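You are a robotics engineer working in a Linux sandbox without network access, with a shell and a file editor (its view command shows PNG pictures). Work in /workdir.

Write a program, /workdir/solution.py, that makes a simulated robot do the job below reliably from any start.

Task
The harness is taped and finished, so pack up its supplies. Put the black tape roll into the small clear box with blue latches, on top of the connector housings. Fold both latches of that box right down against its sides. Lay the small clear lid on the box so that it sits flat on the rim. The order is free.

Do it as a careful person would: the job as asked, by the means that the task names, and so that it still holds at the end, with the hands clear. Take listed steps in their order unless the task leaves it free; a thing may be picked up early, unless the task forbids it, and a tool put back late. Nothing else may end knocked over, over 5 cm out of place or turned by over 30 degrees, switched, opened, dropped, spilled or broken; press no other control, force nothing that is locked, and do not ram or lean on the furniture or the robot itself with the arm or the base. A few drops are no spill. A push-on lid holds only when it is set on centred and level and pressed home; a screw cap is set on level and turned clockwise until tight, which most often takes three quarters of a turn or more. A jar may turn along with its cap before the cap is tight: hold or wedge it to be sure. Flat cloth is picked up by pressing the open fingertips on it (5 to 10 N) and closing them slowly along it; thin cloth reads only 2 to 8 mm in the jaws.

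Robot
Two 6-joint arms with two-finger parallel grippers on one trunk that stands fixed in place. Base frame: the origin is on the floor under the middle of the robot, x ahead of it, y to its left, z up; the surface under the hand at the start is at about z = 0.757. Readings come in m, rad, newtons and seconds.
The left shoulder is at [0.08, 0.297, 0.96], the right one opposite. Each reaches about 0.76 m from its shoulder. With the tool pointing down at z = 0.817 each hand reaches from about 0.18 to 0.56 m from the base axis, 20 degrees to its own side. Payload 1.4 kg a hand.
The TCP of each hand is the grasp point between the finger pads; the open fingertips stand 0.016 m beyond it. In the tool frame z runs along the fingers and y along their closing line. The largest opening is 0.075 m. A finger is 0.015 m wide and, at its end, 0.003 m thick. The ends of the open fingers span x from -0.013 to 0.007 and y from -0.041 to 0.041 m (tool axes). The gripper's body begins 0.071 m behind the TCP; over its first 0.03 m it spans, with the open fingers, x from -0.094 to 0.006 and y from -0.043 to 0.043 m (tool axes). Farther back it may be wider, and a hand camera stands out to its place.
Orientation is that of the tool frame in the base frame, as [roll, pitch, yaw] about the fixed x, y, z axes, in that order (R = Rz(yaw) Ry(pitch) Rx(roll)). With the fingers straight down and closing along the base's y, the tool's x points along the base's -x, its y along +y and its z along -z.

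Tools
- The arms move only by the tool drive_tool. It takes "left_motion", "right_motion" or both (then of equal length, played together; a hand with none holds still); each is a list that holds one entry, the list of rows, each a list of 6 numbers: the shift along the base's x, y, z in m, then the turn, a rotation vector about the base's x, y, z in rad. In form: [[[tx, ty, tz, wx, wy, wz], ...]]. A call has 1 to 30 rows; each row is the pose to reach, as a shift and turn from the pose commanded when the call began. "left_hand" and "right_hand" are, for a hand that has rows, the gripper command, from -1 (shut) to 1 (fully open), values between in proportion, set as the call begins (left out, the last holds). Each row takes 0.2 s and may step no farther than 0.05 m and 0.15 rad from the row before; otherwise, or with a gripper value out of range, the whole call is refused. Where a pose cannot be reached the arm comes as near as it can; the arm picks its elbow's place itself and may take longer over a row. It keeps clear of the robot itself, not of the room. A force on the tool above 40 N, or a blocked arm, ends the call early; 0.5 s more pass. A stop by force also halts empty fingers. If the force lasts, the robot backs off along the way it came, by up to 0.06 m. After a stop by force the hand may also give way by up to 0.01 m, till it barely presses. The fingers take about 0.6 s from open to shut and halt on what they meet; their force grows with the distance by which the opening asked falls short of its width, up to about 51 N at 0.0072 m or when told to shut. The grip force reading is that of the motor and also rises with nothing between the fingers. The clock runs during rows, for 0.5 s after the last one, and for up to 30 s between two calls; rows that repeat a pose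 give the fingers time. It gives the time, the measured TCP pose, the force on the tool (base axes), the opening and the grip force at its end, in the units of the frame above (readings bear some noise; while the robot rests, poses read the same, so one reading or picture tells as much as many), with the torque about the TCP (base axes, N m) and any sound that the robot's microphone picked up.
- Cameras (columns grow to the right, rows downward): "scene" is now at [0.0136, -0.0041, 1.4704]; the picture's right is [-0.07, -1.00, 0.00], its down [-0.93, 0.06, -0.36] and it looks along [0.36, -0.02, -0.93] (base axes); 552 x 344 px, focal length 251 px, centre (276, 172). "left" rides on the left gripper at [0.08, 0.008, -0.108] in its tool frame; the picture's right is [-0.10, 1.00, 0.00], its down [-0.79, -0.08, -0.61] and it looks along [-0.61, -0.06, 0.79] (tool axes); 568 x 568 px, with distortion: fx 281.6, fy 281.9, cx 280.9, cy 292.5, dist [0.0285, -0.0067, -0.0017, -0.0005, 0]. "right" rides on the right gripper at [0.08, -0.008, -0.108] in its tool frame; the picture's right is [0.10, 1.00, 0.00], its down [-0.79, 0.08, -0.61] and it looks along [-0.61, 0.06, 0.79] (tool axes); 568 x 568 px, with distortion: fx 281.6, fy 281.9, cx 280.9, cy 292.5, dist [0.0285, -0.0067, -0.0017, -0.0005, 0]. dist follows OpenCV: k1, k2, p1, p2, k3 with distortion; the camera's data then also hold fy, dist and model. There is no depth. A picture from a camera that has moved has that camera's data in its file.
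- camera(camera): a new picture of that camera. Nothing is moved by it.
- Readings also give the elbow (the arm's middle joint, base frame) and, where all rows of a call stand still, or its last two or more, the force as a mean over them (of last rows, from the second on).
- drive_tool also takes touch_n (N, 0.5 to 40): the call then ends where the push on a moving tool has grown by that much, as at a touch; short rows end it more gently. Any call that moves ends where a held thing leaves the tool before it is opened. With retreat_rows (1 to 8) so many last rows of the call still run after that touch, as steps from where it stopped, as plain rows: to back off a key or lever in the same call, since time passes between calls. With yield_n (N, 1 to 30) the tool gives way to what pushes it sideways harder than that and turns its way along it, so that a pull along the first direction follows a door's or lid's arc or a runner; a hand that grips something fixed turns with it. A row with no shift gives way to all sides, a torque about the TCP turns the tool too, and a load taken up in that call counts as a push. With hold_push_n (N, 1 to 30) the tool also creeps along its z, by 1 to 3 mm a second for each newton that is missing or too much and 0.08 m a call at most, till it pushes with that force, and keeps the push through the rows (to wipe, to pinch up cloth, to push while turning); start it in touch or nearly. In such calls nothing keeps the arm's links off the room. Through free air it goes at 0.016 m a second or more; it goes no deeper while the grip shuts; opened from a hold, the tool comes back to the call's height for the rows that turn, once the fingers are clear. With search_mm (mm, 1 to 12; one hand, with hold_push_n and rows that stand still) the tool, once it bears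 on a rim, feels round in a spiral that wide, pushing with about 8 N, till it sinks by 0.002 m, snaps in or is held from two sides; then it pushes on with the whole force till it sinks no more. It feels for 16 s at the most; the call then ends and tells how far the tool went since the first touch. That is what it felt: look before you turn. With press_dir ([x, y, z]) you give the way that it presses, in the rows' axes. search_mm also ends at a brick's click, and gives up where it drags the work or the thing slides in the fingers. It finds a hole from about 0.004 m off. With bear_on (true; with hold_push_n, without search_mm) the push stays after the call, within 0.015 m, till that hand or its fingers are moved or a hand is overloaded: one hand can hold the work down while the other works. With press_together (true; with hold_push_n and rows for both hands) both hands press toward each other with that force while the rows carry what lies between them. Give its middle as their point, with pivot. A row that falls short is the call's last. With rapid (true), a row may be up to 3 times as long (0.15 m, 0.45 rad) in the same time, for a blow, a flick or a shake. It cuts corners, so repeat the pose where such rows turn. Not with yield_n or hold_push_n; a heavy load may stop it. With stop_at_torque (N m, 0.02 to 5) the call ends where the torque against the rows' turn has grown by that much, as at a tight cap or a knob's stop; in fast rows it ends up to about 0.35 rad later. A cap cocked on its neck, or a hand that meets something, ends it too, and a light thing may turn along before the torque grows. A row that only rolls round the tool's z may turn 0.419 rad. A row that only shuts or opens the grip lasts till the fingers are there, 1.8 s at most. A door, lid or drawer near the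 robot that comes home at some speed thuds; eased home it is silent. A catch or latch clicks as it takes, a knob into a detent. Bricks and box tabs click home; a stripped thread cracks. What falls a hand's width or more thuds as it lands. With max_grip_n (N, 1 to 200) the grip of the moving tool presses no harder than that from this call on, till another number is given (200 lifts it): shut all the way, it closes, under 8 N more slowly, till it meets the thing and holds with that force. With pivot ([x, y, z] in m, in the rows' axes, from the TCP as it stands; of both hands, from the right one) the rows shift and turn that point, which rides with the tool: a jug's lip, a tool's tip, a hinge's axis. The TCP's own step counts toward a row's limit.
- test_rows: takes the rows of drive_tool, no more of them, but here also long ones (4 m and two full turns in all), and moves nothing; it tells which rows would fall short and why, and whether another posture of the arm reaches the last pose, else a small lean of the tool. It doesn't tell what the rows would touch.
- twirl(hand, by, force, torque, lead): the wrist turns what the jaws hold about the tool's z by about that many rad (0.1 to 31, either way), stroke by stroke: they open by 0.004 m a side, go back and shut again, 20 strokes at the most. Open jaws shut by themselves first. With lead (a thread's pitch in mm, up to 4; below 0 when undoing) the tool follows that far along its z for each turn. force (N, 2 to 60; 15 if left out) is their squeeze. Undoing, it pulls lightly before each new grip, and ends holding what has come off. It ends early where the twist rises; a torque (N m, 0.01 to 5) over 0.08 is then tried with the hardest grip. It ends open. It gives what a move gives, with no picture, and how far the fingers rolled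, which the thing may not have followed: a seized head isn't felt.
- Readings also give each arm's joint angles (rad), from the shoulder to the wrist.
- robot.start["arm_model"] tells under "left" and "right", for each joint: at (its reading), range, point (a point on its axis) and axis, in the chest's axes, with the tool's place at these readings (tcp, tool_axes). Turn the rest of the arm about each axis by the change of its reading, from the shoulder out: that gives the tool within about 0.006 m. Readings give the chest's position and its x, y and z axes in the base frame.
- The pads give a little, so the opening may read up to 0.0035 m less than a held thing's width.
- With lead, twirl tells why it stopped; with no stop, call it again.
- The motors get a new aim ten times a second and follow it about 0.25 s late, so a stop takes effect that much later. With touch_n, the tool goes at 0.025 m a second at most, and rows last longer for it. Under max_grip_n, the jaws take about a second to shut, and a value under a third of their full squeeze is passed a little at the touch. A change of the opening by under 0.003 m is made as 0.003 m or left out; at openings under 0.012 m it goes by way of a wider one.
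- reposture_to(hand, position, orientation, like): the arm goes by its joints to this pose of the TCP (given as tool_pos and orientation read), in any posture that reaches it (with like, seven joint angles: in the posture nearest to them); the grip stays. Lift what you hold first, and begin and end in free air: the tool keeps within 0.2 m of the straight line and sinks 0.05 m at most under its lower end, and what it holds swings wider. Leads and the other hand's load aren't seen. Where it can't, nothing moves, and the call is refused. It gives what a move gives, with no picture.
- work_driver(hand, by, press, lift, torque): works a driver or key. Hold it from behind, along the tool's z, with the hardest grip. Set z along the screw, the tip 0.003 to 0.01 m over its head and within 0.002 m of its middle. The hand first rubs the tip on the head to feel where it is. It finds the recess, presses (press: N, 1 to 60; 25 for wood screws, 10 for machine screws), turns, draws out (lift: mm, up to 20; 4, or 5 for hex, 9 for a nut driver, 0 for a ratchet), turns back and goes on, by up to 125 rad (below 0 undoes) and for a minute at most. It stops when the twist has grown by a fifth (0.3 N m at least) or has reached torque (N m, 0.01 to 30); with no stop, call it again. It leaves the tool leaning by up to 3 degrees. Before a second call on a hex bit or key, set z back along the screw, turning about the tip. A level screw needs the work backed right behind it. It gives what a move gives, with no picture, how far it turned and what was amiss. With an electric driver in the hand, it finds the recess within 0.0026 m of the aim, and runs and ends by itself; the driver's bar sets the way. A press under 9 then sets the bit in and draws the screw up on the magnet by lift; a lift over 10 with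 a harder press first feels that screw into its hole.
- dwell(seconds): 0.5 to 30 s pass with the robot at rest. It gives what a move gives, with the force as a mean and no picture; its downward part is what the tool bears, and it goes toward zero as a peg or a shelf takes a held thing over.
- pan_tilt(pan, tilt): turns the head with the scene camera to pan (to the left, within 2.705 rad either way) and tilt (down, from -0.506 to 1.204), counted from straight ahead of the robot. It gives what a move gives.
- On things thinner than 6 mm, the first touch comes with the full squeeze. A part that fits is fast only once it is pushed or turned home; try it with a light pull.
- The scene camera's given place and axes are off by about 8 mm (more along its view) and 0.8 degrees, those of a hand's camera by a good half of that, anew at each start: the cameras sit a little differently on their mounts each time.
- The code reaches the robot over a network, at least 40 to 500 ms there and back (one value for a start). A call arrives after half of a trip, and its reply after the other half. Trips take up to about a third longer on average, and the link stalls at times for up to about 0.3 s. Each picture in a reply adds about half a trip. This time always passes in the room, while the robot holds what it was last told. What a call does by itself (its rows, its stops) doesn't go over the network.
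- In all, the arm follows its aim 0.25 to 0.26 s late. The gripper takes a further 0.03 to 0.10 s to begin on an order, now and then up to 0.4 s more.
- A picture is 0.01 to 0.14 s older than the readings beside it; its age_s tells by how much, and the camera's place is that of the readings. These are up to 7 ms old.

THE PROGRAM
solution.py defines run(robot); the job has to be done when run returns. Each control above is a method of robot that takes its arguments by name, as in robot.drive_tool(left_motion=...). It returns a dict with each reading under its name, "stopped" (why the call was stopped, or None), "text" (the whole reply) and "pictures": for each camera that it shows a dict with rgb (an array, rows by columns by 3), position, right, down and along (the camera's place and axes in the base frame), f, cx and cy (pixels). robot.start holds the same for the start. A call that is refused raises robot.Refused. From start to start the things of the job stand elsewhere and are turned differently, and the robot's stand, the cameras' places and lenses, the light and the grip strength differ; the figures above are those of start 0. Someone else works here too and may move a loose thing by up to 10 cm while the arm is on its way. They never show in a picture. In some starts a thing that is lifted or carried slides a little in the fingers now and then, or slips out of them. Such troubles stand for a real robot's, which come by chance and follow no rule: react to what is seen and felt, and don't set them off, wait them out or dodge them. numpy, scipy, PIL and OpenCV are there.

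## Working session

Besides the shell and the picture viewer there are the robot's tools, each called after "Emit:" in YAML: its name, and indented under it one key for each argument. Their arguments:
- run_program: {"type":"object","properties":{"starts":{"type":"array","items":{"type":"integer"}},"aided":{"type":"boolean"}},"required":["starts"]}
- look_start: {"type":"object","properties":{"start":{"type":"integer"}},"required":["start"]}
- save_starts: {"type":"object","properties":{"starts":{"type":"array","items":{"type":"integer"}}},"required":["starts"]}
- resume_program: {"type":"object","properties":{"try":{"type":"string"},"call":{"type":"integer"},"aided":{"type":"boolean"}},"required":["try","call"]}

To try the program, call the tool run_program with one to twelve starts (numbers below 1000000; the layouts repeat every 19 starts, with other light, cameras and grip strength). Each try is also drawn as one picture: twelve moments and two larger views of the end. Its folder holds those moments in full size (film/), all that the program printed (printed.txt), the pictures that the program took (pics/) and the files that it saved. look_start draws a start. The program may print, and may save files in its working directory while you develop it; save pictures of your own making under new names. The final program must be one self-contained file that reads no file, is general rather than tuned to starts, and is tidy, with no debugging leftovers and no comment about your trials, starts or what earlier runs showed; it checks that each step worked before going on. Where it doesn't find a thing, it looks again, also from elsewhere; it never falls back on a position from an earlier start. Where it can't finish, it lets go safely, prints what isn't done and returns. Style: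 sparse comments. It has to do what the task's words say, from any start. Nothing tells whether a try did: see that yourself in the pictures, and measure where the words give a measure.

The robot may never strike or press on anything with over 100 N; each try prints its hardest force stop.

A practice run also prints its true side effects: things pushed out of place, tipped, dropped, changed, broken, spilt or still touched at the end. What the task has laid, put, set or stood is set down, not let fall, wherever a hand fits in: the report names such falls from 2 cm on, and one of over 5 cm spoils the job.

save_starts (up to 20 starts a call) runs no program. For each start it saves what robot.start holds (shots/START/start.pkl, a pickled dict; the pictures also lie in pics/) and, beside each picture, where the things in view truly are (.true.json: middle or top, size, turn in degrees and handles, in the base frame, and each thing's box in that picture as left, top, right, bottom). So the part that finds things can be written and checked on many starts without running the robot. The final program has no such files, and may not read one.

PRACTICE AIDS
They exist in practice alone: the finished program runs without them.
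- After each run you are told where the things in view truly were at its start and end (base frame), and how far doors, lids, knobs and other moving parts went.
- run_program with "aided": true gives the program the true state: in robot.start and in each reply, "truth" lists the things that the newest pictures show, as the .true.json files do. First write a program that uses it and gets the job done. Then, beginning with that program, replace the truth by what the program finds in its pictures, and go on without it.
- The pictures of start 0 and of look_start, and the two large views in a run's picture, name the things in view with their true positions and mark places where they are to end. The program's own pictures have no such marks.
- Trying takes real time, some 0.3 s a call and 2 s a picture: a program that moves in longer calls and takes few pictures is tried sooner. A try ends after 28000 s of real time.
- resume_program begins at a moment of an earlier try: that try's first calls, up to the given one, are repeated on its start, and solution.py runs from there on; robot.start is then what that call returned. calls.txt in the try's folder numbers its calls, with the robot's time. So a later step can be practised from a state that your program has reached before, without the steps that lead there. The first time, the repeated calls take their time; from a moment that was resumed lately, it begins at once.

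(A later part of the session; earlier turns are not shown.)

View /workdir/dev/a.png

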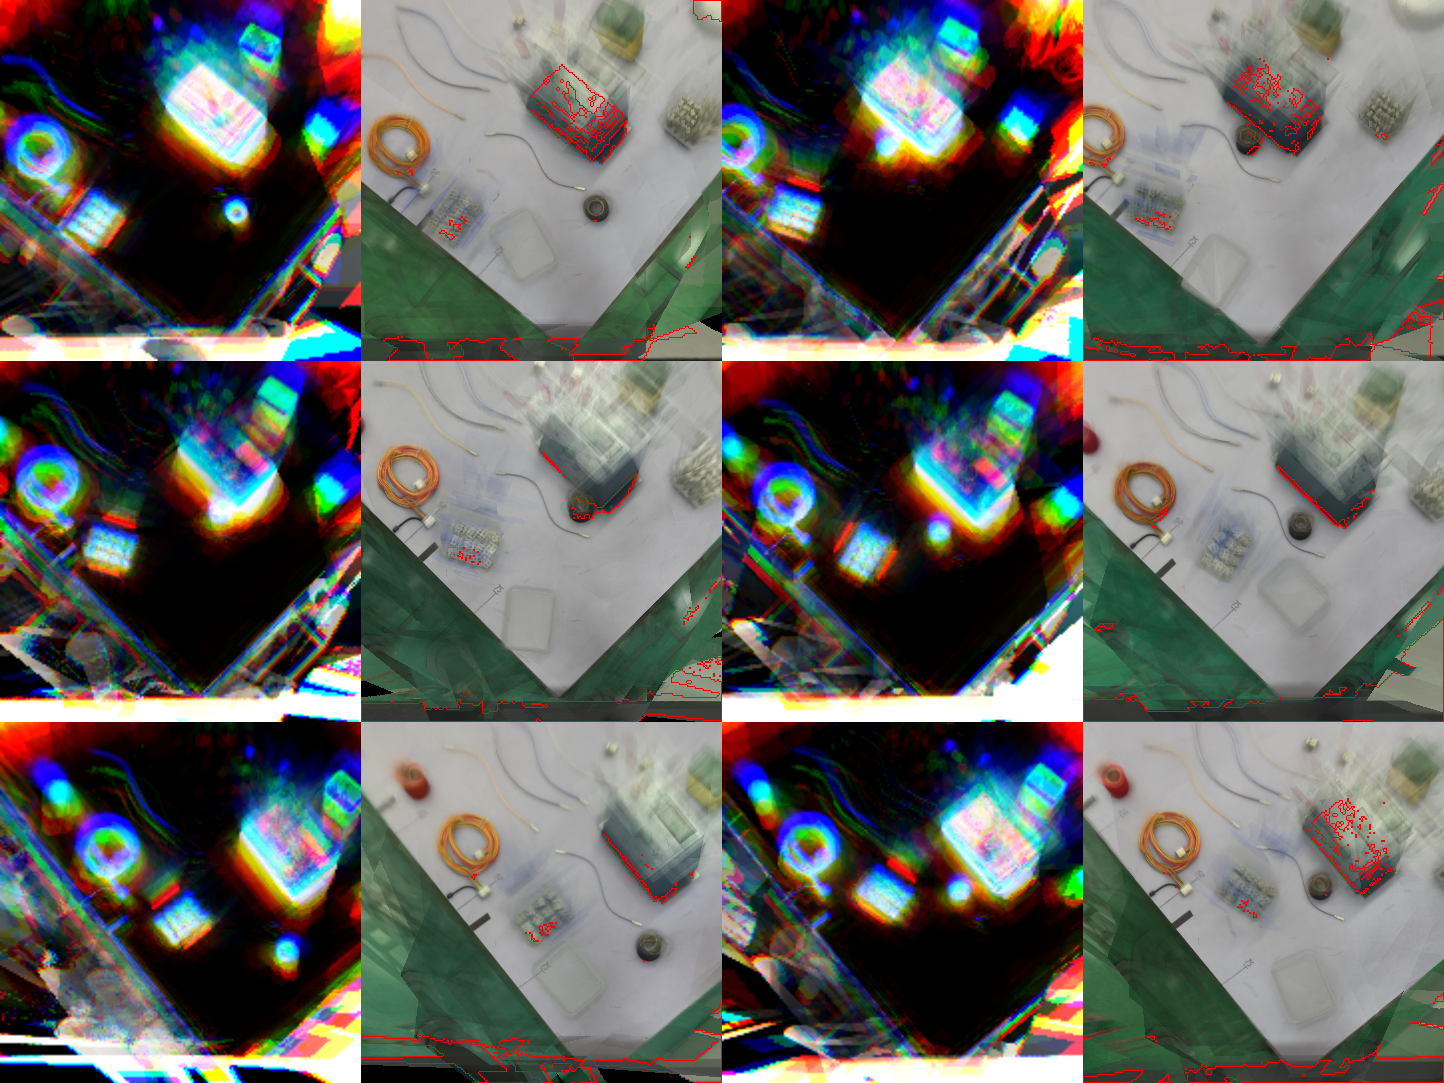

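```bash
cd /workdir && ls && ls src dev cal && wc -l src/*.py && cat src/a_geom.py src/b_kin.py src/c_body.py src/d_view.py
```

```text
cal
dev
pics
runs
shots
solution.py
src
start0
cal:
0.pkl
1.pkl
2.pkl
3.pkl
4.pkl
5.pkl
6.pkl
7.pkl
8.pkl
9.pkl

dev:
a.png
an1.py
b.png
base0.py
build.sh
cal0.pkl
cal1.pkl
cal7.pkl
calib.py
camerr.py
drawbox.py
e1.py
e2.py
e3.py
e4.py
e5.py
fake.py
fit1.py
kin0.py
lag.py
load.py
mont.py
o0.txt
o17.txt
plan1.py
sfm.py
t1.py
t10.py
t11.py
t12.py
t13.py
t14.py
t15.py
t16.py
t17.py
t18.py
t19.py
t2.py
t20.py
t21.py
t22.py
t23.py
t3.py
t4.py
t5.py
t6.py
t7.py
t8.py
t9.py
tab.py
tcal.py
tips.py
x1.py
x2.py
x3.py
x4.py
x5.py
x6.py
x_common.py
z.py

src:
a_geom.py
b_kin.py
c_body.py
d_view.py
e_calib.py
f_box.py
h_rig.py
i_plan.py
   66 src/a_geom.py
   96 src/b_kin.py
   70 src/c_body.py
  127 src/d_view.py
  238 src/e_calib.py
  149 src/f_box.py
  190 src/h_rig.py
  136 src/i_plan.py
 1072 total
"""Pack the tape roll into the clear box, fold its latches down and lay the lid on it."""
import collections
import itertools

import cv2
import numpy as np
from scipy import ndimage, optimize, sparse
from scipy.spatial.transform import Rotation

HANDS = ("left", "right")
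JOINTS = [0, 1, 3, 4, 5, 6]
X, Y, Z = np.eye(3)
DOWN = np.diag([-1.0, 1.0, -1.0])
WORK_AREA = np.array([0.5, 0.0, 0.757])  # middle of the table top within reach


# ---------------------------------------------------------------- geometry

def rot(v):
    return cv2.Rodrigues(np.asarray(v, float))[0]


def rotvec(R):
    return Rotation.from_matrix(R).as_rotvec()


def unit(v):
    v = np.asarray(v, float)
    return v / np.linalg.norm(v, axis=-1, keepdims=True)


def square_up(M):
    U, _, V = np.linalg.svd(M)
    return U @ V


def skew(v):
    S = np.zeros(v.shape[:-1] + (3, 3))
    S[..., 2, 1], S[..., 0, 2], S[..., 1, 0] = v[..., 0], v[..., 1], v[..., 2]
    return S - np.swapaxes(S, -1, -2)


def wrap(angle, period=2 * np.pi):
    return (angle + period / 2) % period - period / 2


def level(angle):
    return np.array([np.cos(angle), np.sin(angle), 0.0])


def heading(v):
    return np.arctan2(v[1], v[0])


def tool(yaw, lean=0.0, roll=0.0):
    """Fingers down with the camera behind them along yaw, leant forward, then rolled about the fingers."""
    return rot(yaw * Z) @ rot(-lean * Y) @ DOWN @ rot(roll * Z)


def turned(pose, point, turn):
    Q = rot(turn)
    return point + Q @ (pose[0] - point), Q @ pose[1]


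def shifted(pose, shift):
    return pose[0] + shift, pose[1]


# ---------------------------------------------------------------- arm kinematics

# Errors of an arm: joint offsets, sag under gravity, gear play, the camera's turn and shift on its mount,
# and the shift of the arm's foot.
OFFSET, SAG, PLAY = slice(0, 6), slice(6, 12), slice(12, 18)
MOUNT_TURN, MOUNT_SHIFT, FOOT_SHIFT = slice(18, 21), slice(21, 24), slice(24, 27)
ERROR_MEAN = np.r_[np.zeros(6), [0, 0.0008, 0, 0.006, 0.005, 0.01], [-0.0022] + [-0.0003] * 5, np.zeros(9)]
ERROR_SPREAD = np.r_[[0.012] * 3, [0.05] * 3, [1e-6, 0.001, 0.002, 0.006, 0.006, 0.01], [0.0015] * 6, [0.007] * 6,
                     [0.01] * 3]
LINK_MASS = np.array([0.0, 1.0, 1.0, 0.4, 0.4, 0.7])
STIFFNESS = np.array([80, 80, 80, 10, 10, 10.0])  # N m per rad between a joint and its aim
TIP = np.array([-0.001, 0.0, 0.016])  # between the fingertips, in the tool frame
HOME = np.array([0, 0, np.pi / 2, 0, np.pi / 2, 0])  # upper arm upright, the rest straight ahead


class Chain:
    """Kinematics of one arm, as read and as it truly stands. Joint angles and poses may come in stacks."""

    def __init__(self, model, chest):
        self.at = np.array(model["at"])[JOINTS]
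        self.points = np.array(model["point"])[JOINTS] + chest
        self.axes = unit(np.array(model["axis"])[JOINTS])
        self.low, self.high = np.array(model["range"])[JOINTS].T
        self.tcp = np.array(model["tcp"]) + chest
        self.tool_axes = square_up(np.array(model["tool_axes"]).T)
        self.home = self.frames(HOME)
        self.error = ERROR_MEAN.copy()

    def frames(self, q):
        """TCP, tool axes, and a point and the direction of every joint axis."""
        R, t = np.tile(np.eye(3), q.shape[:-1] + (1, 1)), 0.0
        points, axes = [], []
        for i, K in enumerate(skew(self.axes)):
            points.append(R @ self.points[i] + t)
            axes.append(R @ self.axes[i])
            angle = (q[..., i] - self.at[i])[..., None, None]
            R = R @ (np.eye(3) + np.sin(angle) * K + (1 - np.cos(angle)) * K @ K)
            t = points[-1] - R @ self.points[i]
        return R @ self.tcp + t, R @ self.tool_axes, np.stack(points, -2), np.stack(axes, -2)

    def solve(self, p, R):
        """Joint angles for a pose, with the elbow up; NaN where the arm is too short."""
        tcp, tool_axes, points, axes = self.home
        R = R @ tool_axes.T
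        wrist = p + R @ (np.r_[points[4, 0], points[5, 1:]] - tcp) - points[0]
        pan = np.arctan2(wrist[..., 1], wrist[..., 0])
        c, s = np.cos(pan)[..., None], np.sin(pan)[..., None]
        ahead, left = c * R[..., 0, :] + s * R[..., 1, :], c * R[..., 1, :] - s * R[..., 0, :]
        pitch = np.arctan2(-R[..., 2, 0], ahead[..., 0])
        shoulder, upper, fore, palm = np.diff(points[:5], axis=0)
        far = np.hypot(wrist[..., 0], wrist[..., 1]) - shoulder[0] - palm[0] * np.cos(pitch)
        up = wrist[..., 2] - shoulder[2] + palm[0] * np.sin(pitch)
        a, b = upper[2], np.hypot(fore[0], fore[2])
        cosine = (far ** 2 + up ** 2 - a * a - b * b) / (2 * a * b)
        elbow = np.arccos(np.where(np.abs(cosine) < 1, cosine, np.nan))
        q2 = np.arctan2(far, up) - np.arctan2(b * np.sin(elbow), a + b * np.cos(elbow))
        q3 = elbow - np.arctan2(fore[0], fore[2])
        turns = [pan * axes[0, 2], q2, q3, pitch - q2 - q3, np.arcsin(np.clip(left[..., 0], -1, 1)) * axes[4, 2],
                 np.arctan2(-left[..., 2], left[..., 1]) * axes[5, 0]]
        return HOME + np.stack(turns, -1)

    def gravity(self, q):
        p, _, points, axes = self.frames(q)
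        middles = (points + np.concatenate([points[..., 1:, :], p[..., None, :]], -2)) / 2
        borne = np.triu(np.ones((6, 6))) * LINK_MASS
        moment = borne @ middles - borne.sum(1)[:, None] * points
        return -9.8 * (axes[..., 0] * moment[..., 1] - axes[..., 1] * moment[..., 0])

    def bend(self, q, slack=0.0):
        """True joint angles less the read ones."""
        e = self.error
        return e[OFFSET] + e[SAG] * self.gravity(q) + e[PLAY] * slack

    def reading(self, p, R):
        """Read joint angles at which the tool truly has a pose."""
        true = self.solve(p - self.error[FOOT_SHIFT], R)
        return true - self.bend(true - self.error[OFFSET])

    def strained(self, q, force):
        """Aimed joint angles at which the arm, standing at q, pushes with a force at its fingertips."""
        p, R, points, axes = self.frames(q)
        return q + np.cross(axes, (p + R @ TIP)[..., None, :] - points) @ force / STIFFNESS

    def room(self, q):
        """How far the joints are from the ends of their ranges; negative beyond them."""
        return np.nan_to_num(np.minimum(q - self.low - 0.25 * np.eye(6)[2], self.high - q), nan=-1).min(-1)

    def carry(self, q, slack, p, R):
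        """Where a frame on the tool truly is, given where it is read; also the joint axes."""
        _, _, points, axes = self.frames(q)
        for point, axis, angle in zip(points[::-1], axes[::-1], self.bend(q, slack)[::-1]):
            Q = rot(axis * angle)
            p, R = Q @ (p - point) + point, Q @ R
        return p + self.error[FOOT_SHIFT], R, points + self.error[FOOT_SHIFT], axes


# ---------------------------------------------------------------- the robot's shape

# Sections of a finger in the tool frame: z, x of the slanted edge, thickness. The straight edge is at x = 0.006.
FINGER = np.array([[0.016, -0.008, 0.003], [0.008, -0.015, 0.004], [0.0, -0.021, 0.005], [-0.01, -0.03, 0.0075],
                   [-0.022, -0.041, 0.012], [-0.038, -0.06, 0.018], [-0.056, -0.092, 0.024]])
FINGER_BALLS = np.array([[x, t / 2, min(z, 0.0145), t / 2] for z, edge, t in FINGER
                         for x in np.linspace(edge + t / 2, 0.006 - t / 2, 3 if z > -0.03 else 5)])
HAND_BALLS = np.array([[x, y, -0.079, 0.017] for x in (-0.08, -0.056, -0.032, -0.008) for y in (-0.028, 0, 0.028)]
                      + [[-0.044, 0, z, 0.032] for z in (-0.11, -0.14, -0.17)]
                      + [[-0.082, 0, -0.1, 0.018], [0.005, 0, -0.12, 0.013], [0.035, 0, -0.12, 0.014],
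                         [0.08, 0, -0.117, 0.028]])
FINGERS, UPPER_ARM = 2 * len(FINGER_BALLS), 5  # numbers of the first and the last balls of an arm


def finger_balls(width):
    one = FINGER_BALLS + [0, width / 2, 0, 0]
    return np.r_[one, one * [1, -1, 1, 1]]


def hand_balls(p, R, width):
    """Centres and radii of balls that fill the fingers (first) and the rest of the hand."""
    balls = np.r_[finger_balls(width), HAND_BALLS]
    return p[..., None, :] + balls[:, :3] @ np.swapaxes(R, -1, -2), balls[:, 3]


def arm_balls(chain, q, width):
    """The same for a whole arm at read joint angles."""
    p, R, points, axes = chain.frames(q + chain.bend(q))
    centres, radii = hand_balls(p, R, width)
    shoulder, elbow, wrist, motor = (points[..., i, :] for i in (1, 2, 3, 4))
    up = axes[..., 4, :] * chain.home[3][4, 2]
    crook = 0.06 * np.cross(unit(wrist - elbow), axes[..., 2, :])
    links = [(motor + 0.008 * up, 0.04), (motor + 0.028 * up, 0.038), (wrist, 0.046), (elbow, 0.06)]
    links += [(wrist + (elbow + crook - wrist) * s, 0.044) for s in np.linspace(0.14, 0.86, 6)]
    links += [(shoulder + (elbow - shoulder) * s, 0.05) for s in np.linspace(0, 0.8, UPPER_ARM)]
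    centres = np.concatenate([centres, np.stack([c for c, _ in links], -2)], -2)
    return centres + chain.error[FOOT_SHIFT], np.r_[radii, [r for _, r in links]]


def gap(a, b):
    """Least clearance between two sets of balls."""
    square = (a[0] ** 2).sum(-1)[..., None] + (b[0] ** 2).sum(-1)[..., None, :] - 2 * a[0] @ np.swapaxes(b[0], -1, -2)
    return (np.sqrt(np.maximum(square, 0)) - a[1][:, None] - b[1]).min((-2, -1))


def some(balls, part):
    return balls[0][..., part, :], balls[1][part]


def block(middle, axes, half):
    """An obstacle: the distance of points from a block."""
    def distance(points):
        beyond = np.abs((points - middle) @ axes) - half
        return np.linalg.norm(np.maximum(beyond, 0), axis=-1) + np.minimum(beyond.max(-1), 0)

    return distance


def slab(top):
    return lambda points: points[..., 2] - top


def block_gap(balls, blocks):
    """Least clearance between balls and obstacles."""
    return np.min([(distance(balls[0]) - balls[1]).min(-1) for distance in blocks], axis=0)


CHEST = block([0.04, 0, 0.7], np.eye(3), [0.115, 0.42, 0.2])


# ---------------------------------------------------------------- pictures

class View:
    """One picture with its camera. A hand camera's pose is corrected by its arm's errors."""

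    def __init__(self, picture, arms, arm=None):
        self.rgb = np.ascontiguousarray(picture["rgb"])
        self.f = np.array([picture["f"], picture.get("fy", picture["f"])], float)
        self.centre = np.array([picture["cx"], picture["cy"]], float) - 0.5
        self.dist = np.array(picture.get("dist", np.zeros(5)), float)
        self.read_t = np.array(picture["position"], float)
        self.read_R = square_up(np.c_[picture["right"], picture["down"], picture["along"]])
        self.postures = [(a.chain, a.q, a.width) for a in arms]
        self.chain = arm and arm.chain
        if arm:
            self.q, self.slack, self.tool_pose, self.width = arm.q, arm.slack, arm.read, arm.width
        self.t, self.R = self.predicted()[:2]
        self.cache = {}

    def mounted(self):
        e = self.chain.error
        return self.read_t + self.tool_pose[1] @ e[MOUNT_SHIFT], self.read_R @ rot(e[MOUNT_TURN])

    def predicted(self):
        """The camera's pose by the arm's errors, and its derivative (turn, shift) by them."""
        if self.chain is None:
            return self.read_t, self.read_R, None
        t, R, points, axes = self.chain.carry(self.q, self.slack, *self.mounted())
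        joint = np.r_[axes.T, np.cross(axes, t - points).T]
        J = np.zeros((6, len(ERROR_MEAN)))
        J[:, OFFSET], J[:, SAG], J[:, PLAY] = joint, joint * self.chain.gravity(self.q), joint * self.slack
        J[:3, MOUNT_TURN], J[3:, MOUNT_SHIFT], J[3:, FOOT_SHIFT] = R, self.tool_pose[1], np.eye(3)
        return t, R, J

    def pixels(self, local):
        """Pixels of points in the camera's frame; far outside the picture for what it cannot see."""
        depth = np.maximum(local[..., 2], 1e-3)
        x, y = local[..., 0] / depth, local[..., 1] / depth
        r2 = np.minimum(x * x + y * y, 4.0)
        k1, k2, p1, p2, k3 = self.dist
        radial = 1 + r2 * (k1 + r2 * (k2 + r2 * k3))
        u = x * radial + 2 * p1 * x * y + p2 * (r2 + 2 * x * x)
        v = y * radial + 2 * p2 * x * y + p1 * (r2 + 2 * y * y)
        uv = np.stack([u, v], -1) * self.f + self.centre
        return np.where((r2 < 4.0)[..., None] & (local[..., 2:] > 0.01), uv, -1e4)

    def project(self, points):
        return self.pixels((np.asarray(points) - self.t) @ self.R)

    def project_tool(self, points):
        """Pixels of points given in the frame of the camera's own tool."""
        (p, R), (t, axes) = self.tool_pose, self.mounted()
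        return self.pixels((p + points @ R.T - t) @ axes)

    def normalised(self, uv):
        K = np.array([[self.f[0], 0, self.centre[0]], [0, self.f[1], self.centre[1]], [0, 0, 1]])
        return cv2.undistortPoints(np.asarray(uv, float).reshape(-1, 1, 2), K, self.dist).reshape(-1, 2)

    def rays(self, uv):
        xy = self.normalised(uv)
        return unit(np.c_[xy, np.ones(len(xy))] @ self.R.T)

    def on_plane(self, uv, z):
        rays = self.rays(uv)
        return self.t + rays * ((z - self.t[2]) / np.minimum(rays[:, 2], -1e-3))[:, None]

    def free(self, margin=4):
        """Mask of the pixels that the robot does not hide."""
        hidden = np.zeros(self.rgb.shape[:2], np.uint8)
        if self.chain:
            for side in (-1, 1):
                sections = [[[x, side * (self.width / 2 + y), z] for x in (edge, 0.006) for y in (0, t)]
                            for z, edge, t in np.r_[FINGER, [[-0.07, -0.092, 0.024]]]]
                for pair in zip(sections, sections[1:]):
                    fill_hull(hidden, self.project_tool(np.concatenate(pair)))
            rail = itertools.product((-0.094, 0.007), (-0.042, 0.042), (-0.064, -0.11))
            fill_hull(hidden, self.project_tool(np.array(list(rail))))
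            hidden[-60:] = 1
        for chain, q, width in self.postures:
            centres, radii = arm_balls(chain, q, width)
            first = len(radii) - UPPER_ARM if chain is self.chain else 0
            for centre, radius in zip(centres[first:], radii[first:]):
                fill_hull(hidden, self.project(centre + (radius + 0.004) * BALL))
        return cv2.dilate(hidden, cv2.getStructuringElement(cv2.MORPH_ELLIPSE, (2 * margin + 1,) * 2)) == 0

    def layer(self, measure):
        """An image made by measure(view), NaN where the robot is in the way."""
        if measure not in self.cache:
            if "free" not in self.cache:
                self.cache["free"] = self.free()
            self.cache[measure] = measure(self).astype(np.float32)
            self.cache[measure][~self.cache["free"]] = np.nan
        return self.cache[measure]

    def sample(self, measure, points):
        """Values of a layer at a two-dimensional array of points; NaN where they are not seen."""
        uv = self.project(points).astype(np.float32)
        return cv2.remap(self.layer(measure), uv, None, cv2.INTER_LINEAR, borderValue=(np.nan,) * 4)


BALL = unit([v for v in itertools.product((-1, 0, 1), repeat=3) if any(v)])


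def fill_hull(image, pixels):
    pixels = pixels[pixels[:, 0] > -5000]
    if len(pixels) > 2:
        cv2.fillConvexPoly(image, cv2.convexHull(np.round(pixels).astype(np.int32)), 1)


def grid(centre, reach, step):
    """A level square of points about a centre, indexed by x then y."""
    steps = np.arange(-round(reach / step), round(reach / step) + 1) * step
    return centre + steps[:, None, None] * X + steps[:, None] * Y


def blend(views, measure, points):
    """Mean of a layer over the views that see each point, near ones counting more, and how many do."""
    total = weight = count = 0
    for view in views:
        values = view.sample(measure, points)
        seen = np.isfinite(values)
        near = (view.t[2] - points[..., 2]) / np.linalg.norm(points - view.t, axis=-1) ** 3
        near = near.reshape(near.shape + (1,) * (values.ndim - 2)) * seen
        total, weight, count = total + np.nan_to_num(values) * near, weight + near, count + seen
    return total / np.maximum(weight, 1e-9), count
```

```bash
cd /workdir && cat src/e_calib.py src/f_box.py
```

```text
# ---------------------------------------------------------------- self-calibration

FINGER_TIP = np.array([0.005, 0.00165, 0.016])  # y beyond the inner face


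def find_fingertips(views):
    """Pixels of the two open fingertips, which stay dark while the background changes."""
    view = views[0]
    p, R = view.tool_pose
    grey = np.percentile([v.rgb.mean(2) for v in views], 85, axis=0).astype(np.float32)
    tips = []
    for side in (-1, 1):
        place = FINGER_TIP * [1, side, 1] + side * view.width / 2 * Y
        u, v = view.pixels((p + R @ place - view.read_t) @ view.read_R).astype(int)
        patch = cv2.resize(grey[v - 50:v + 60, u - 45:u + 45], None, fx=4, fy=4, interpolation=cv2.INTER_CUBIC)
        labels, _ = ndimage.label(patch < (np.percentile(patch, 3) + np.median(patch[:60])) / 2)
        bottom = labels[-1][labels[-1] > 0]
        if not len(bottom):
            continue
        rows, cols = np.nonzero(labels == np.bincount(bottom).argmax())
        end = cols[rows < rows.min() + 8]
        if rows.min() > 0 and np.ptp(end) < 50:
            tips.append((place, np.array([u - 45 + (end.mean() - 1.5) / 4, v - 50 + (rows.min() - 2) / 4])))
    return tips


def fingertip_misses(view, tips):
    """Pixel misses of the fingertips under the present mount errors, and their derivative."""
    p, R = view.tool_pose
    t, axes = view.mounted()
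    misses, rows = [], []
    for place, pixel in tips:
        local = (p + R @ place - t) @ axes
        lens = view.f[:, None] * np.c_[np.eye(2), -local[:2] / local[2]] / local[2]
        J = np.zeros((2, len(ERROR_MEAN)))
        J[:, MOUNT_TURN], J[:, MOUNT_SHIFT] = lens @ skew(local), -lens @ axes.T @ R
        misses.append(view.pixels(local) - pixel)
        rows.append(J)
    return np.concatenate(misses), np.concatenate(rows)


def features(view):
    grey = cv2.GaussianBlur(cv2.cvtColor(view.rgb, cv2.COLOR_RGB2GRAY), (0, 0), 0.6)
    grey = cv2.createCLAHE(2.0, (6, 6)).apply(grey)
    sift = cv2.SIFT_create(1500, 3, 0.02, 10, 1.6, cv2.CV_32F, True)
    keys, codes = sift.detectAndCompute(grey, view.free(8).astype(np.uint8))
    if len(keys) < 10:
        return np.zeros((0, 2)), np.zeros((0, 128), np.float32)
    return view.normalised([k.pt for k in keys]), np.sqrt(codes / codes.sum(1, keepdims=True))


def match(a, b, turn):
    """Indices of the features that two views share; turn is roughly that from camera a to camera b."""
    if min(len(a[0]), len(b[0])) < 20:
        return None
    likeness = a[1] @ b[1].T
    i, j = np.arange(len(likeness)), likeness.argmax(1)
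    best, mutual = likeness[i, j], likeness.argmax(0)[j] == i
    likeness[i, j] = 0
    keep = mutual & (1 - best < 0.64 * (1 - likeness.max(1)))
    i, j = i[keep], j[keep]
    if len(i) < 20:
        return None
    E, fits = cv2.findEssentialMat(a[0][i], b[0][j], np.eye(3), cv2.USAC_MAGSAC, 0.999, 0.004)
    if E is None or fits.sum() < 16:
        return None
    fits = fits.ravel() > 0
    miss = min(np.linalg.norm(rotvec(R @ turn.T)) for R in cv2.decomposeEssentialMat(E[:3])[:2])
    return (i[fits], j[fits]) if miss < 0.25 else None


def link_tracks(views, found):
    """Join matches into points seen three times or more: view, point and image position of each sighting."""
    first = np.r_[0, np.cumsum([len(f[0]) for f in found])]
    ends = [np.zeros((2, 0), int)]
    for a, b in itertools.combinations(range(len(views)), 2):
        shared = match(found[a], found[b], views[b].R.T @ views[a].R)
        if shared is not None:
            ends.append(np.array([first[a] + shared[0], first[b] + shared[1]]))
    ends = np.concatenate(ends, axis=1)
    graph = sparse.coo_matrix((np.ones(ends.shape[1]), ends), shape=(first[-1],) * 2)
    track = sparse.csgraph.connected_components(graph, directed=False)[1]
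    cam = np.repeat(np.arange(len(views)), np.diff(first))
    count = np.bincount(track)
    distinct = np.bincount(np.unique(track * len(views) + cam) // len(views))
    keep = ((count >= 3) & (count == distinct))[track]
    return cam[keep], np.unique(track[keep], return_inverse=True)[1], np.concatenate([f[0] for f in found])[keep]


def log_grey(view):
    return np.log(view.rgb.mean(2) + 20)


def plane_tracks(views, middle, reach, step, search):
    """Sightings of the marks on a level surface, found by matching patches of the pictures laid flat on it."""
    points, half = grid(middle, reach, step), 11
    flats, total, weight = [], 0, 1e-9
    for view in views:
        flat = view.sample(log_grey, points)
        steep = (view.t[2] - middle[2]) / np.linalg.norm(points - view.t, axis=-1)
        seen = (np.isfinite(flat) & (steep > 0.45)).astype(np.float32)
        flat = np.nan_to_num(flat) * seen
        flat -= cv2.GaussianBlur(flat, (0, 0), 8) / np.maximum(cv2.GaussianBlur(seen, (0, 0), 8), 1e-3)
        flats.append((flat * seen, seen))
        total, weight = total + flat * seen * steep ** 3, weight + seen * steep ** 3
    common = cv2.GaussianBlur((total / weight).astype(np.float32), (0, 0), 0.7)
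    often = cv2.erode((sum(seen for _, seen in flats) >= 4).astype(np.uint8), np.ones((2 * (half + search) + 3,) * 2),
                      borderValue=0)
    corners = cv2.goodFeaturesToTrack(common, 250, 0.001, half, mask=often, blockSize=11)
    sightings = []
    for number, (j, i) in enumerate([] if corners is None else corners[:, 0].astype(int)):
        patch = common[i - half:i + half + 1, j - half:j + half + 1]
        window = np.s_[i - half - search:i + half + search + 1, j - half - search:j + half + search + 1]
        for cam, (flat, seen) in enumerate(flats):
            if not seen[window].all():
                continue
            scores = cv2.matchTemplate(flat[window], patch, cv2.TM_CCOEFF_NORMED)
            a, b = np.unravel_index(scores.argmax(), scores.shape)
            if scores[a, b] < 0.7 or min(a, b) == 0 or max(a, b) == 2 * search:
                continue
            slope = np.gradient(scores[a - 1:a + 2, b - 1:b + 2].astype(float), edge_order=2)
            curve = np.array([np.gradient(s, edge_order=2) for s in slope])[..., 1, 1]
            if np.linalg.eigvalsh(curve).max() < -0.008:
                offset = np.array([a, b]) - search - np.linalg.solve(curve, np.array(slope)[:, 1, 1])
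                local = (points[i, j] + np.r_[offset * step, 0] - views[cam].t) @ views[cam].R
                sightings.append([cam, number, *local[:2] / local[2]])
    sightings = np.array(sightings).reshape(-1, 4)
    cam, number = sightings[:, :2].T.astype(int)
    keep = np.bincount(number, minlength=1)[number] >= 4
    return cam[keep], np.unique(number[keep], return_inverse=True)[1], sightings[keep, 2:]


def joined(*tracks):
    first = np.cumsum([0] + [point.max(initial=-1) + 1 for _, point, _ in tracks])
    tracks = [(cam, point + n, xy) for (cam, point, xy), n in zip(tracks, first)]
    return [np.concatenate(part) for part in zip(*tracks)]


def summed(index, values, size):
    flat = sparse.csr_matrix((np.ones(len(index)), (index, np.arange(len(index)))), (size, len(index)))
    return (flat @ values.reshape(len(index), -1)).reshape((size,) + values.shape[1:])


def triangulate(R, t, cam, point, xy):
    rays = unit((R[cam] @ np.c_[xy, np.ones(len(xy))][..., None])[..., 0])
    across = np.eye(3) - rays[:, :, None] * rays[:, None]
    n = point.max() + 1
    ahead = summed(point, t[cam] + 0.8 * rays, n) / np.bincount(point)[:, None]
    A = summed(point, across, n) + 2e-4 * np.eye(3)
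    points = np.linalg.solve(A, summed(point, across @ t[cam][..., None], n) + 2e-4 * ahead[..., None])[..., 0]
    behind = np.unique(point[((points[point] - t[cam]) * rays).sum(1) < 0.08])
    points[behind] = ahead[behind]
    return points


def adjust(views, chains, tips, cam, point, xy):
    """Bundle adjustment of the arms' errors. Returns the well-seen points and the share of sightings that fit."""
    n, m, size = len(views), point.max() + 1, len(ERROR_MEAN)
    R, t = np.array([v.R for v in views]), np.array([v.t for v in views])
    points = triangulate(R, t, cam, point, xy)
    own = np.repeat([0.0015, 0.0007], 3) ** -2.0
    for i in range(45):
        offset = points[point] - t[cam]
        local = (offset[:, None] @ R[cam])[:, 0]
        depth = np.maximum(local[:, 2], 0.03)
        miss = (local[:, :2] / depth[:, None] - xy) * views[0].f
        length = np.linalg.norm(miss, axis=1)
        weight = (4 / (1 + (length / max(0.7, 30 * 0.8 ** i)) ** 2))[:, None, None]
        lens = np.zeros((len(miss), 2, 3))
        lens[:, 0, 0] = lens[:, 1, 1] = 1 / depth
        lens[:, :, 2] = -local[:, :2] / depth[:, None] ** 2
        Jp = views[0].f[:, None] * lens @ R[cam].transpose(0, 2, 1)
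        Jc = np.concatenate([Jp @ skew(offset), -Jp], axis=2)
        Wp, Wc = Jp.transpose(0, 2, 1) * weight, Jc.transpose(0, 2, 1) * weight
        reach = np.maximum(np.linalg.norm(points - t.mean(0), axis=1), 0.3)
        spread = np.linalg.inv(summed(point, Wp @ Jp, m) + np.eye(3) * (0.3 / reach ** 2)[:, None, None])
        pull = summed(point, Wp @ miss[..., None], m)

        def blocks(values):
            rows = (6 * cam)[:, None, None] + np.arange(6)[:, None] + np.zeros(3, int)
            cols = (3 * point)[:, None, None] + np.arange(3) + np.zeros((6, 1), int)
            return sparse.csr_matrix((values.ravel(), (rows.ravel(), cols.ravel())), (6 * n, 3 * m))

        coupling, reduced = blocks(Wc @ Jp), blocks(Wc @ Jp @ spread[point])
        H, g = np.zeros((6 * n + size * len(chains),) * 2), np.zeros(6 * n + size * len(chains))
        H[:6 * n, :6 * n] = sparse.block_diag(list(summed(cam, Wc @ Jc, n))).toarray()
        H[:6 * n, :6 * n] -= (reduced @ coupling.T).toarray()
        g[:6 * n] = summed(cam, Wc @ miss[..., None], n).ravel() - reduced @ pull.ravel()

        def constrain(index, J, residual, weights):
            H[np.ix_(index, index)] += J.T * weights @ J
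            g[index] += J.T * weights @ residual

        for k, chain in enumerate(chains):
            index = 6 * n + size * k + np.arange(size)
            constrain(index, np.eye(size), chain.error - ERROR_MEAN, ERROR_SPREAD ** -2.0)
            mine = [j for j, v in enumerate(views) if v.chain is chain]
            if tips[k]:
                residual, J = fingertip_misses(views[mine[0]], tips[k])
                constrain(index, J, residual, 0.5 ** -2)
            for j in mine:
                t0, R0, J = views[j].predicted()
                constrain(np.r_[6 * j:6 * j + 6, index], np.c_[np.eye(6), -J],
                          np.r_[rotvec(R[j] @ R0.T), t[j] - t0], own)
        step = -np.linalg.solve(H, g)
        shift = -(spread @ (pull + (coupling.T @ step[:6 * n]).reshape(m, 3, 1)))[..., 0]
        points += shift * np.minimum(1, 0.4 * reach / (np.linalg.norm(shift, axis=1) + 1e-9))[:, None]
        moves = step[:6 * n].reshape(n, 6)
        R, t = Rotation.from_rotvec(moves[:, :3]).as_matrix() @ R, t + moves[:, 3:]
        for chain, change in zip(chains, step[6 * n:].reshape(-1, size)):
            chain.error += change
    for view, R_j, t_j in zip(views, R, t):
        view.R, view.t = R_j, t_j
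    sure = (np.bincount(point, length < 1.2, m) >= 3) & (spread[:, 2, 2] < 0.003 ** 2)
    return points[sure], np.mean(length < 1.5)


def table_height(points):
    """Height of the lowest crowded layer among the surveyed points of the work area."""
    z = points[np.abs(points - WORK_AREA).max(1) < 0.3, 2]
    levels = WORK_AREA[2] + np.arange(-0.035, 0.035, 0.0005)
    crowd = np.exp(-0.5 * ((z - levels[:, None]) / 0.0015) ** 2).sum(1)
    peaks = (crowd > 0.25 * crowd.max()) & (crowd == ndimage.maximum_filter1d(crowd, 9))
    return levels[peaks.argmax()] - 0.001


def calibrate(views, chains):
    """Fit the arms' errors to the pictures. Returns the height of the table, or None if the fit is poor."""
    tips = [find_fingertips([view for view in views if view.chain is chain]) for chain in chains]
    tracks = link_tracks(views, [features(view) for view in views])
    if len(tracks[0]) < 100:
        return None
    points, share = adjust(views, chains, tips, *tracks)
    for _ in range(2):
        marks = plane_tracks(views, np.r_[WORK_AREA[:2], table_height(points) + 0.002], 0.36, 0.001, 6)
        points, share = adjust(views, chains, tips, *joined(tracks, marks))
    return table_height(points) if share > 0.8 and len(points) > 60 else None


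# ---------------------------------------------------------------- finding the box

BOX_HALF = np.array([0.0575, 0.075])  # across the latches and along them, at the rim
BOX_HEIGHT, BOX_WALL, BOX_DRAFT, HOUSINGS = 0.055, 0.0025, 0.085, 0.014
HINGE_OUT, HINGE_UP, LATCH_HALF = 0.064, 0.049, 0.0418
LATCH_SECTION = np.array([[3, -1.5], [-1.5, -1.5], [-8, 24], [-7.5, 25.5], [1.6, 24.5]]) / 1000  # upright: out, up
BLUE = 0.14


def table_colour(view):
    if "white" not in view.cache:
        free = view.free()
        uv = np.round(view.project(grid(WORK_AREA, 0.3, 0.008))).reshape(-1, 2).astype(int)
        u, v = uv[((uv >= 0) & (uv < free.shape[::-1])).all(1)].T
        colours = view.rgb[v, u][free[v, u]].astype(float)
        colours = colours[(colours[:, 1] < 1.25 * colours[:, [0, 2]].min(1)) & (colours[:, 2] < 1.7 * colours[:, 0])]
        colours = colours if len(colours) > 20 else np.full((1, 3), 140.0)
        view.cache["white"] = np.median(colours[colours.sum(1) >= np.percentile(colours.sum(1), 40)], axis=0)
    return view.cache["white"]


def blueness(view):
    c = view.rgb / table_colour(view)
    return np.clip((c[..., 2] - c[..., :2].max(-1)) / np.maximum(c[..., 2] + 0.1, 0.7), 0, 0.4)


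def level_crossings(image, value):
    """Sub-pixel points at which an image passes a value."""
    points = []
    for a, b, step in ((image[:-1], image[1:], [0, 1]), (image[:, :-1], image[:, 1:], [1, 0])):
        rows, cols = np.nonzero((a - value) * (b - value) < 0)
        share = (value - a[rows, cols]) / (b[rows, cols] - a[rows, cols])
        points.append(np.c_[cols, rows] + share[:, None] * step)
    return np.concatenate(points)


def outside_hull(view, corners, xy):
    """Distance in pixels from image points to the outline of a convex body, negative inside."""
    local = (corners - view.t) @ view.R
    flat = local[:, :2] / np.maximum(local[:, 2:], 0.02)
    hull = flat[cv2.convexHull(flat.astype(np.float32), returnPoints=False).ravel()]
    edges = np.roll(hull, -1, 0) - hull
    normals = unit(np.c_[edges[:, 1], -edges[:, 0]])
    return (xy @ normals.T - (hull * normals).sum(1)).max(1) * view.f[0]


def best_match(image, pattern, step, turns):
    """Score, offset from the image's middle and turn at which pattern(x, y) fits best."""
    flat = grid(np.zeros(3), 0.11, step)
    best = (-np.inf,)
    for turn in turns:
        local = flat @ rot(turn * Z)
        scores = np.min([cv2.filter2D(image.astype(np.float32), -1, kernel.astype(np.float32),
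                                      borderType=cv2.BORDER_CONSTANT)
                         for kernel in pattern(local[..., 0], local[..., 1])], axis=0)
        cell = np.unravel_index(scores.argmax(), scores.shape)
        best = max(best, (scores[cell], *((np.array(cell) - len(image) // 2) * step), turn))
    return best[0], np.array([best[1], best[2], 0]), best[3]


class Box:
    """The box: the middle of its foot, its turn and size, and how far each latch is folded from upright."""

    def __init__(self, centre, yaw, scale=1.0, folded=(0.0, 0.0)):
        self.centre, self.yaw, self.scale, self.folded = centre, yaw, scale, np.array(folded, float)

    def out(self, side):
        return level(self.yaw + side * np.pi)

    def hinge(self, side):
        return self.centre + self.scale * (HINGE_OUT * self.out(side) + HINGE_UP * Z)

    def latch(self, side):
        out = self.out(side)
        along = np.cross(Z, out)
        section = LATCH_SECTION @ [out, Z] @ rot(self.folded[side] * along).T
        return self.hinge(side) + self.scale * np.r_[section + LATCH_HALF * along, section - LATCH_HALF * along]

    def wall(self, k):
        """Middle, axes and half sizes of a wall: 0 and 2 bear the latches, 1 and 3 are the short ones."""
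        out = level(self.yaw + k * np.pi / 2)
        along = np.cross(Z, out)
        axes = rot(BOX_DRAFT * along) @ np.c_[out, along, Z]
        top = self.centre + self.scale * ((BOX_HALF[k % 2] - BOX_WALL / 2) * out + BOX_HEIGHT * Z)
        half = self.scale * np.array([BOX_WALL / 2, BOX_HALF[1 - k % 2], BOX_HEIGHT / 2])
        return top - half[2] * axes[:, 2], axes, half

    def latch_block(self, side):
        out = self.out(side)
        along = np.cross(Z, out)
        axes = rot(self.folded[side] * along) @ np.c_[out, along, Z]
        return block(self.hinge(side) + axes @ [-0.003, 0, 0.012], axes, [0.005, LATCH_HALF, 0.0135])

    def blocks(self):
        """The four walls, the two latches and the housings."""
        housings = block(self.centre, rot(self.yaw * Z), np.r_[BOX_HALF - 0.005, HOUSINGS])
        return [block(*self.wall(k)) for k in range(4)] + [self.latch_block(0), self.latch_block(1), housings]

    def agreement(self, views, side):
        """How well a latch's outline covers blue and nothing else, and how many of its pixels are seen."""
        score = seen = 0
        for view in views:
            blue = view.layer(blueness)
            mask = np.zeros(blue.shape, np.uint8)
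            fill_hull(mask, view.project(self.latch(side)))
            values = blue[mask > 0]
            values = values[np.isfinite(values)]
            score, seen = score + np.clip(values / BLUE - 1, -1, 1).sum(), seen + len(values)
        return score, seen

    def refined(self, views, spread, gates=(30, 12, 5, 3)):
        """The box fitted to the blue outlines. spread: how far x, y, z, turn, size and the two folds may be off."""
        def box(x):
            return Box(x[:3], x[3], x[4], x[5:])

        def misses(x, outlines):
            latches = [box(x).latch(side) for side in (0, 1)]
            return [np.minimum(*[outside_hull(view, latch, xy) for latch in latches]) for view, xy in outlines]

        x = prior = np.r_[self.centre, self.yaw, self.scale, self.folded]
        spread = np.array(spread)
        outlines = [(view, level_crossings(view.layer(blueness), BLUE)) for view in views]
        outlines = [(view, view.normalised(uv[::2])) for view, uv in outlines if len(uv)]
        for gate in gates:
            near = [(view, xy[np.abs(miss) < gate]) for (view, xy), miss in zip(outlines, misses(x, outlines))]
            near = [(view, xy) for view, xy in near if len(xy) > 8]

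            def residuals(x):
                miss = np.concatenate([np.zeros(0)] + misses(x, near)) / (gate / 5)
                return np.r_[0.3 * miss / (1 + miss ** 2) ** 0.25, (x - prior) / spread]

            x = optimize.least_squares(residuals, x, x_scale=spread, max_nfev=10).x
        return box(x)


def spot_box(views, table):
    """Rough place of the box with its latches upright, or None."""
    def latches(x, y):
        for side in (-1, 1):
            bar = (np.abs(x - 0.062 * side) < 0.005) & (np.abs(y) < 0.04)
            around = (np.abs(x - 0.062 * side) < 0.045) & (np.abs(y) < 0.065) & ~bar
            yield bar / bar.sum() - around / around.sum()

    middle = np.r_[WORK_AREA[:2], table]
    blue, count = blend(views, blueness, grid(middle + 0.064 * Z, 0.36, 0.003))
    score, offset, yaw = best_match(blue, latches, 0.003, np.arange(0, np.pi, 0.06))
    return Box(middle + offset, yaw) if score > 0.06 else None
```

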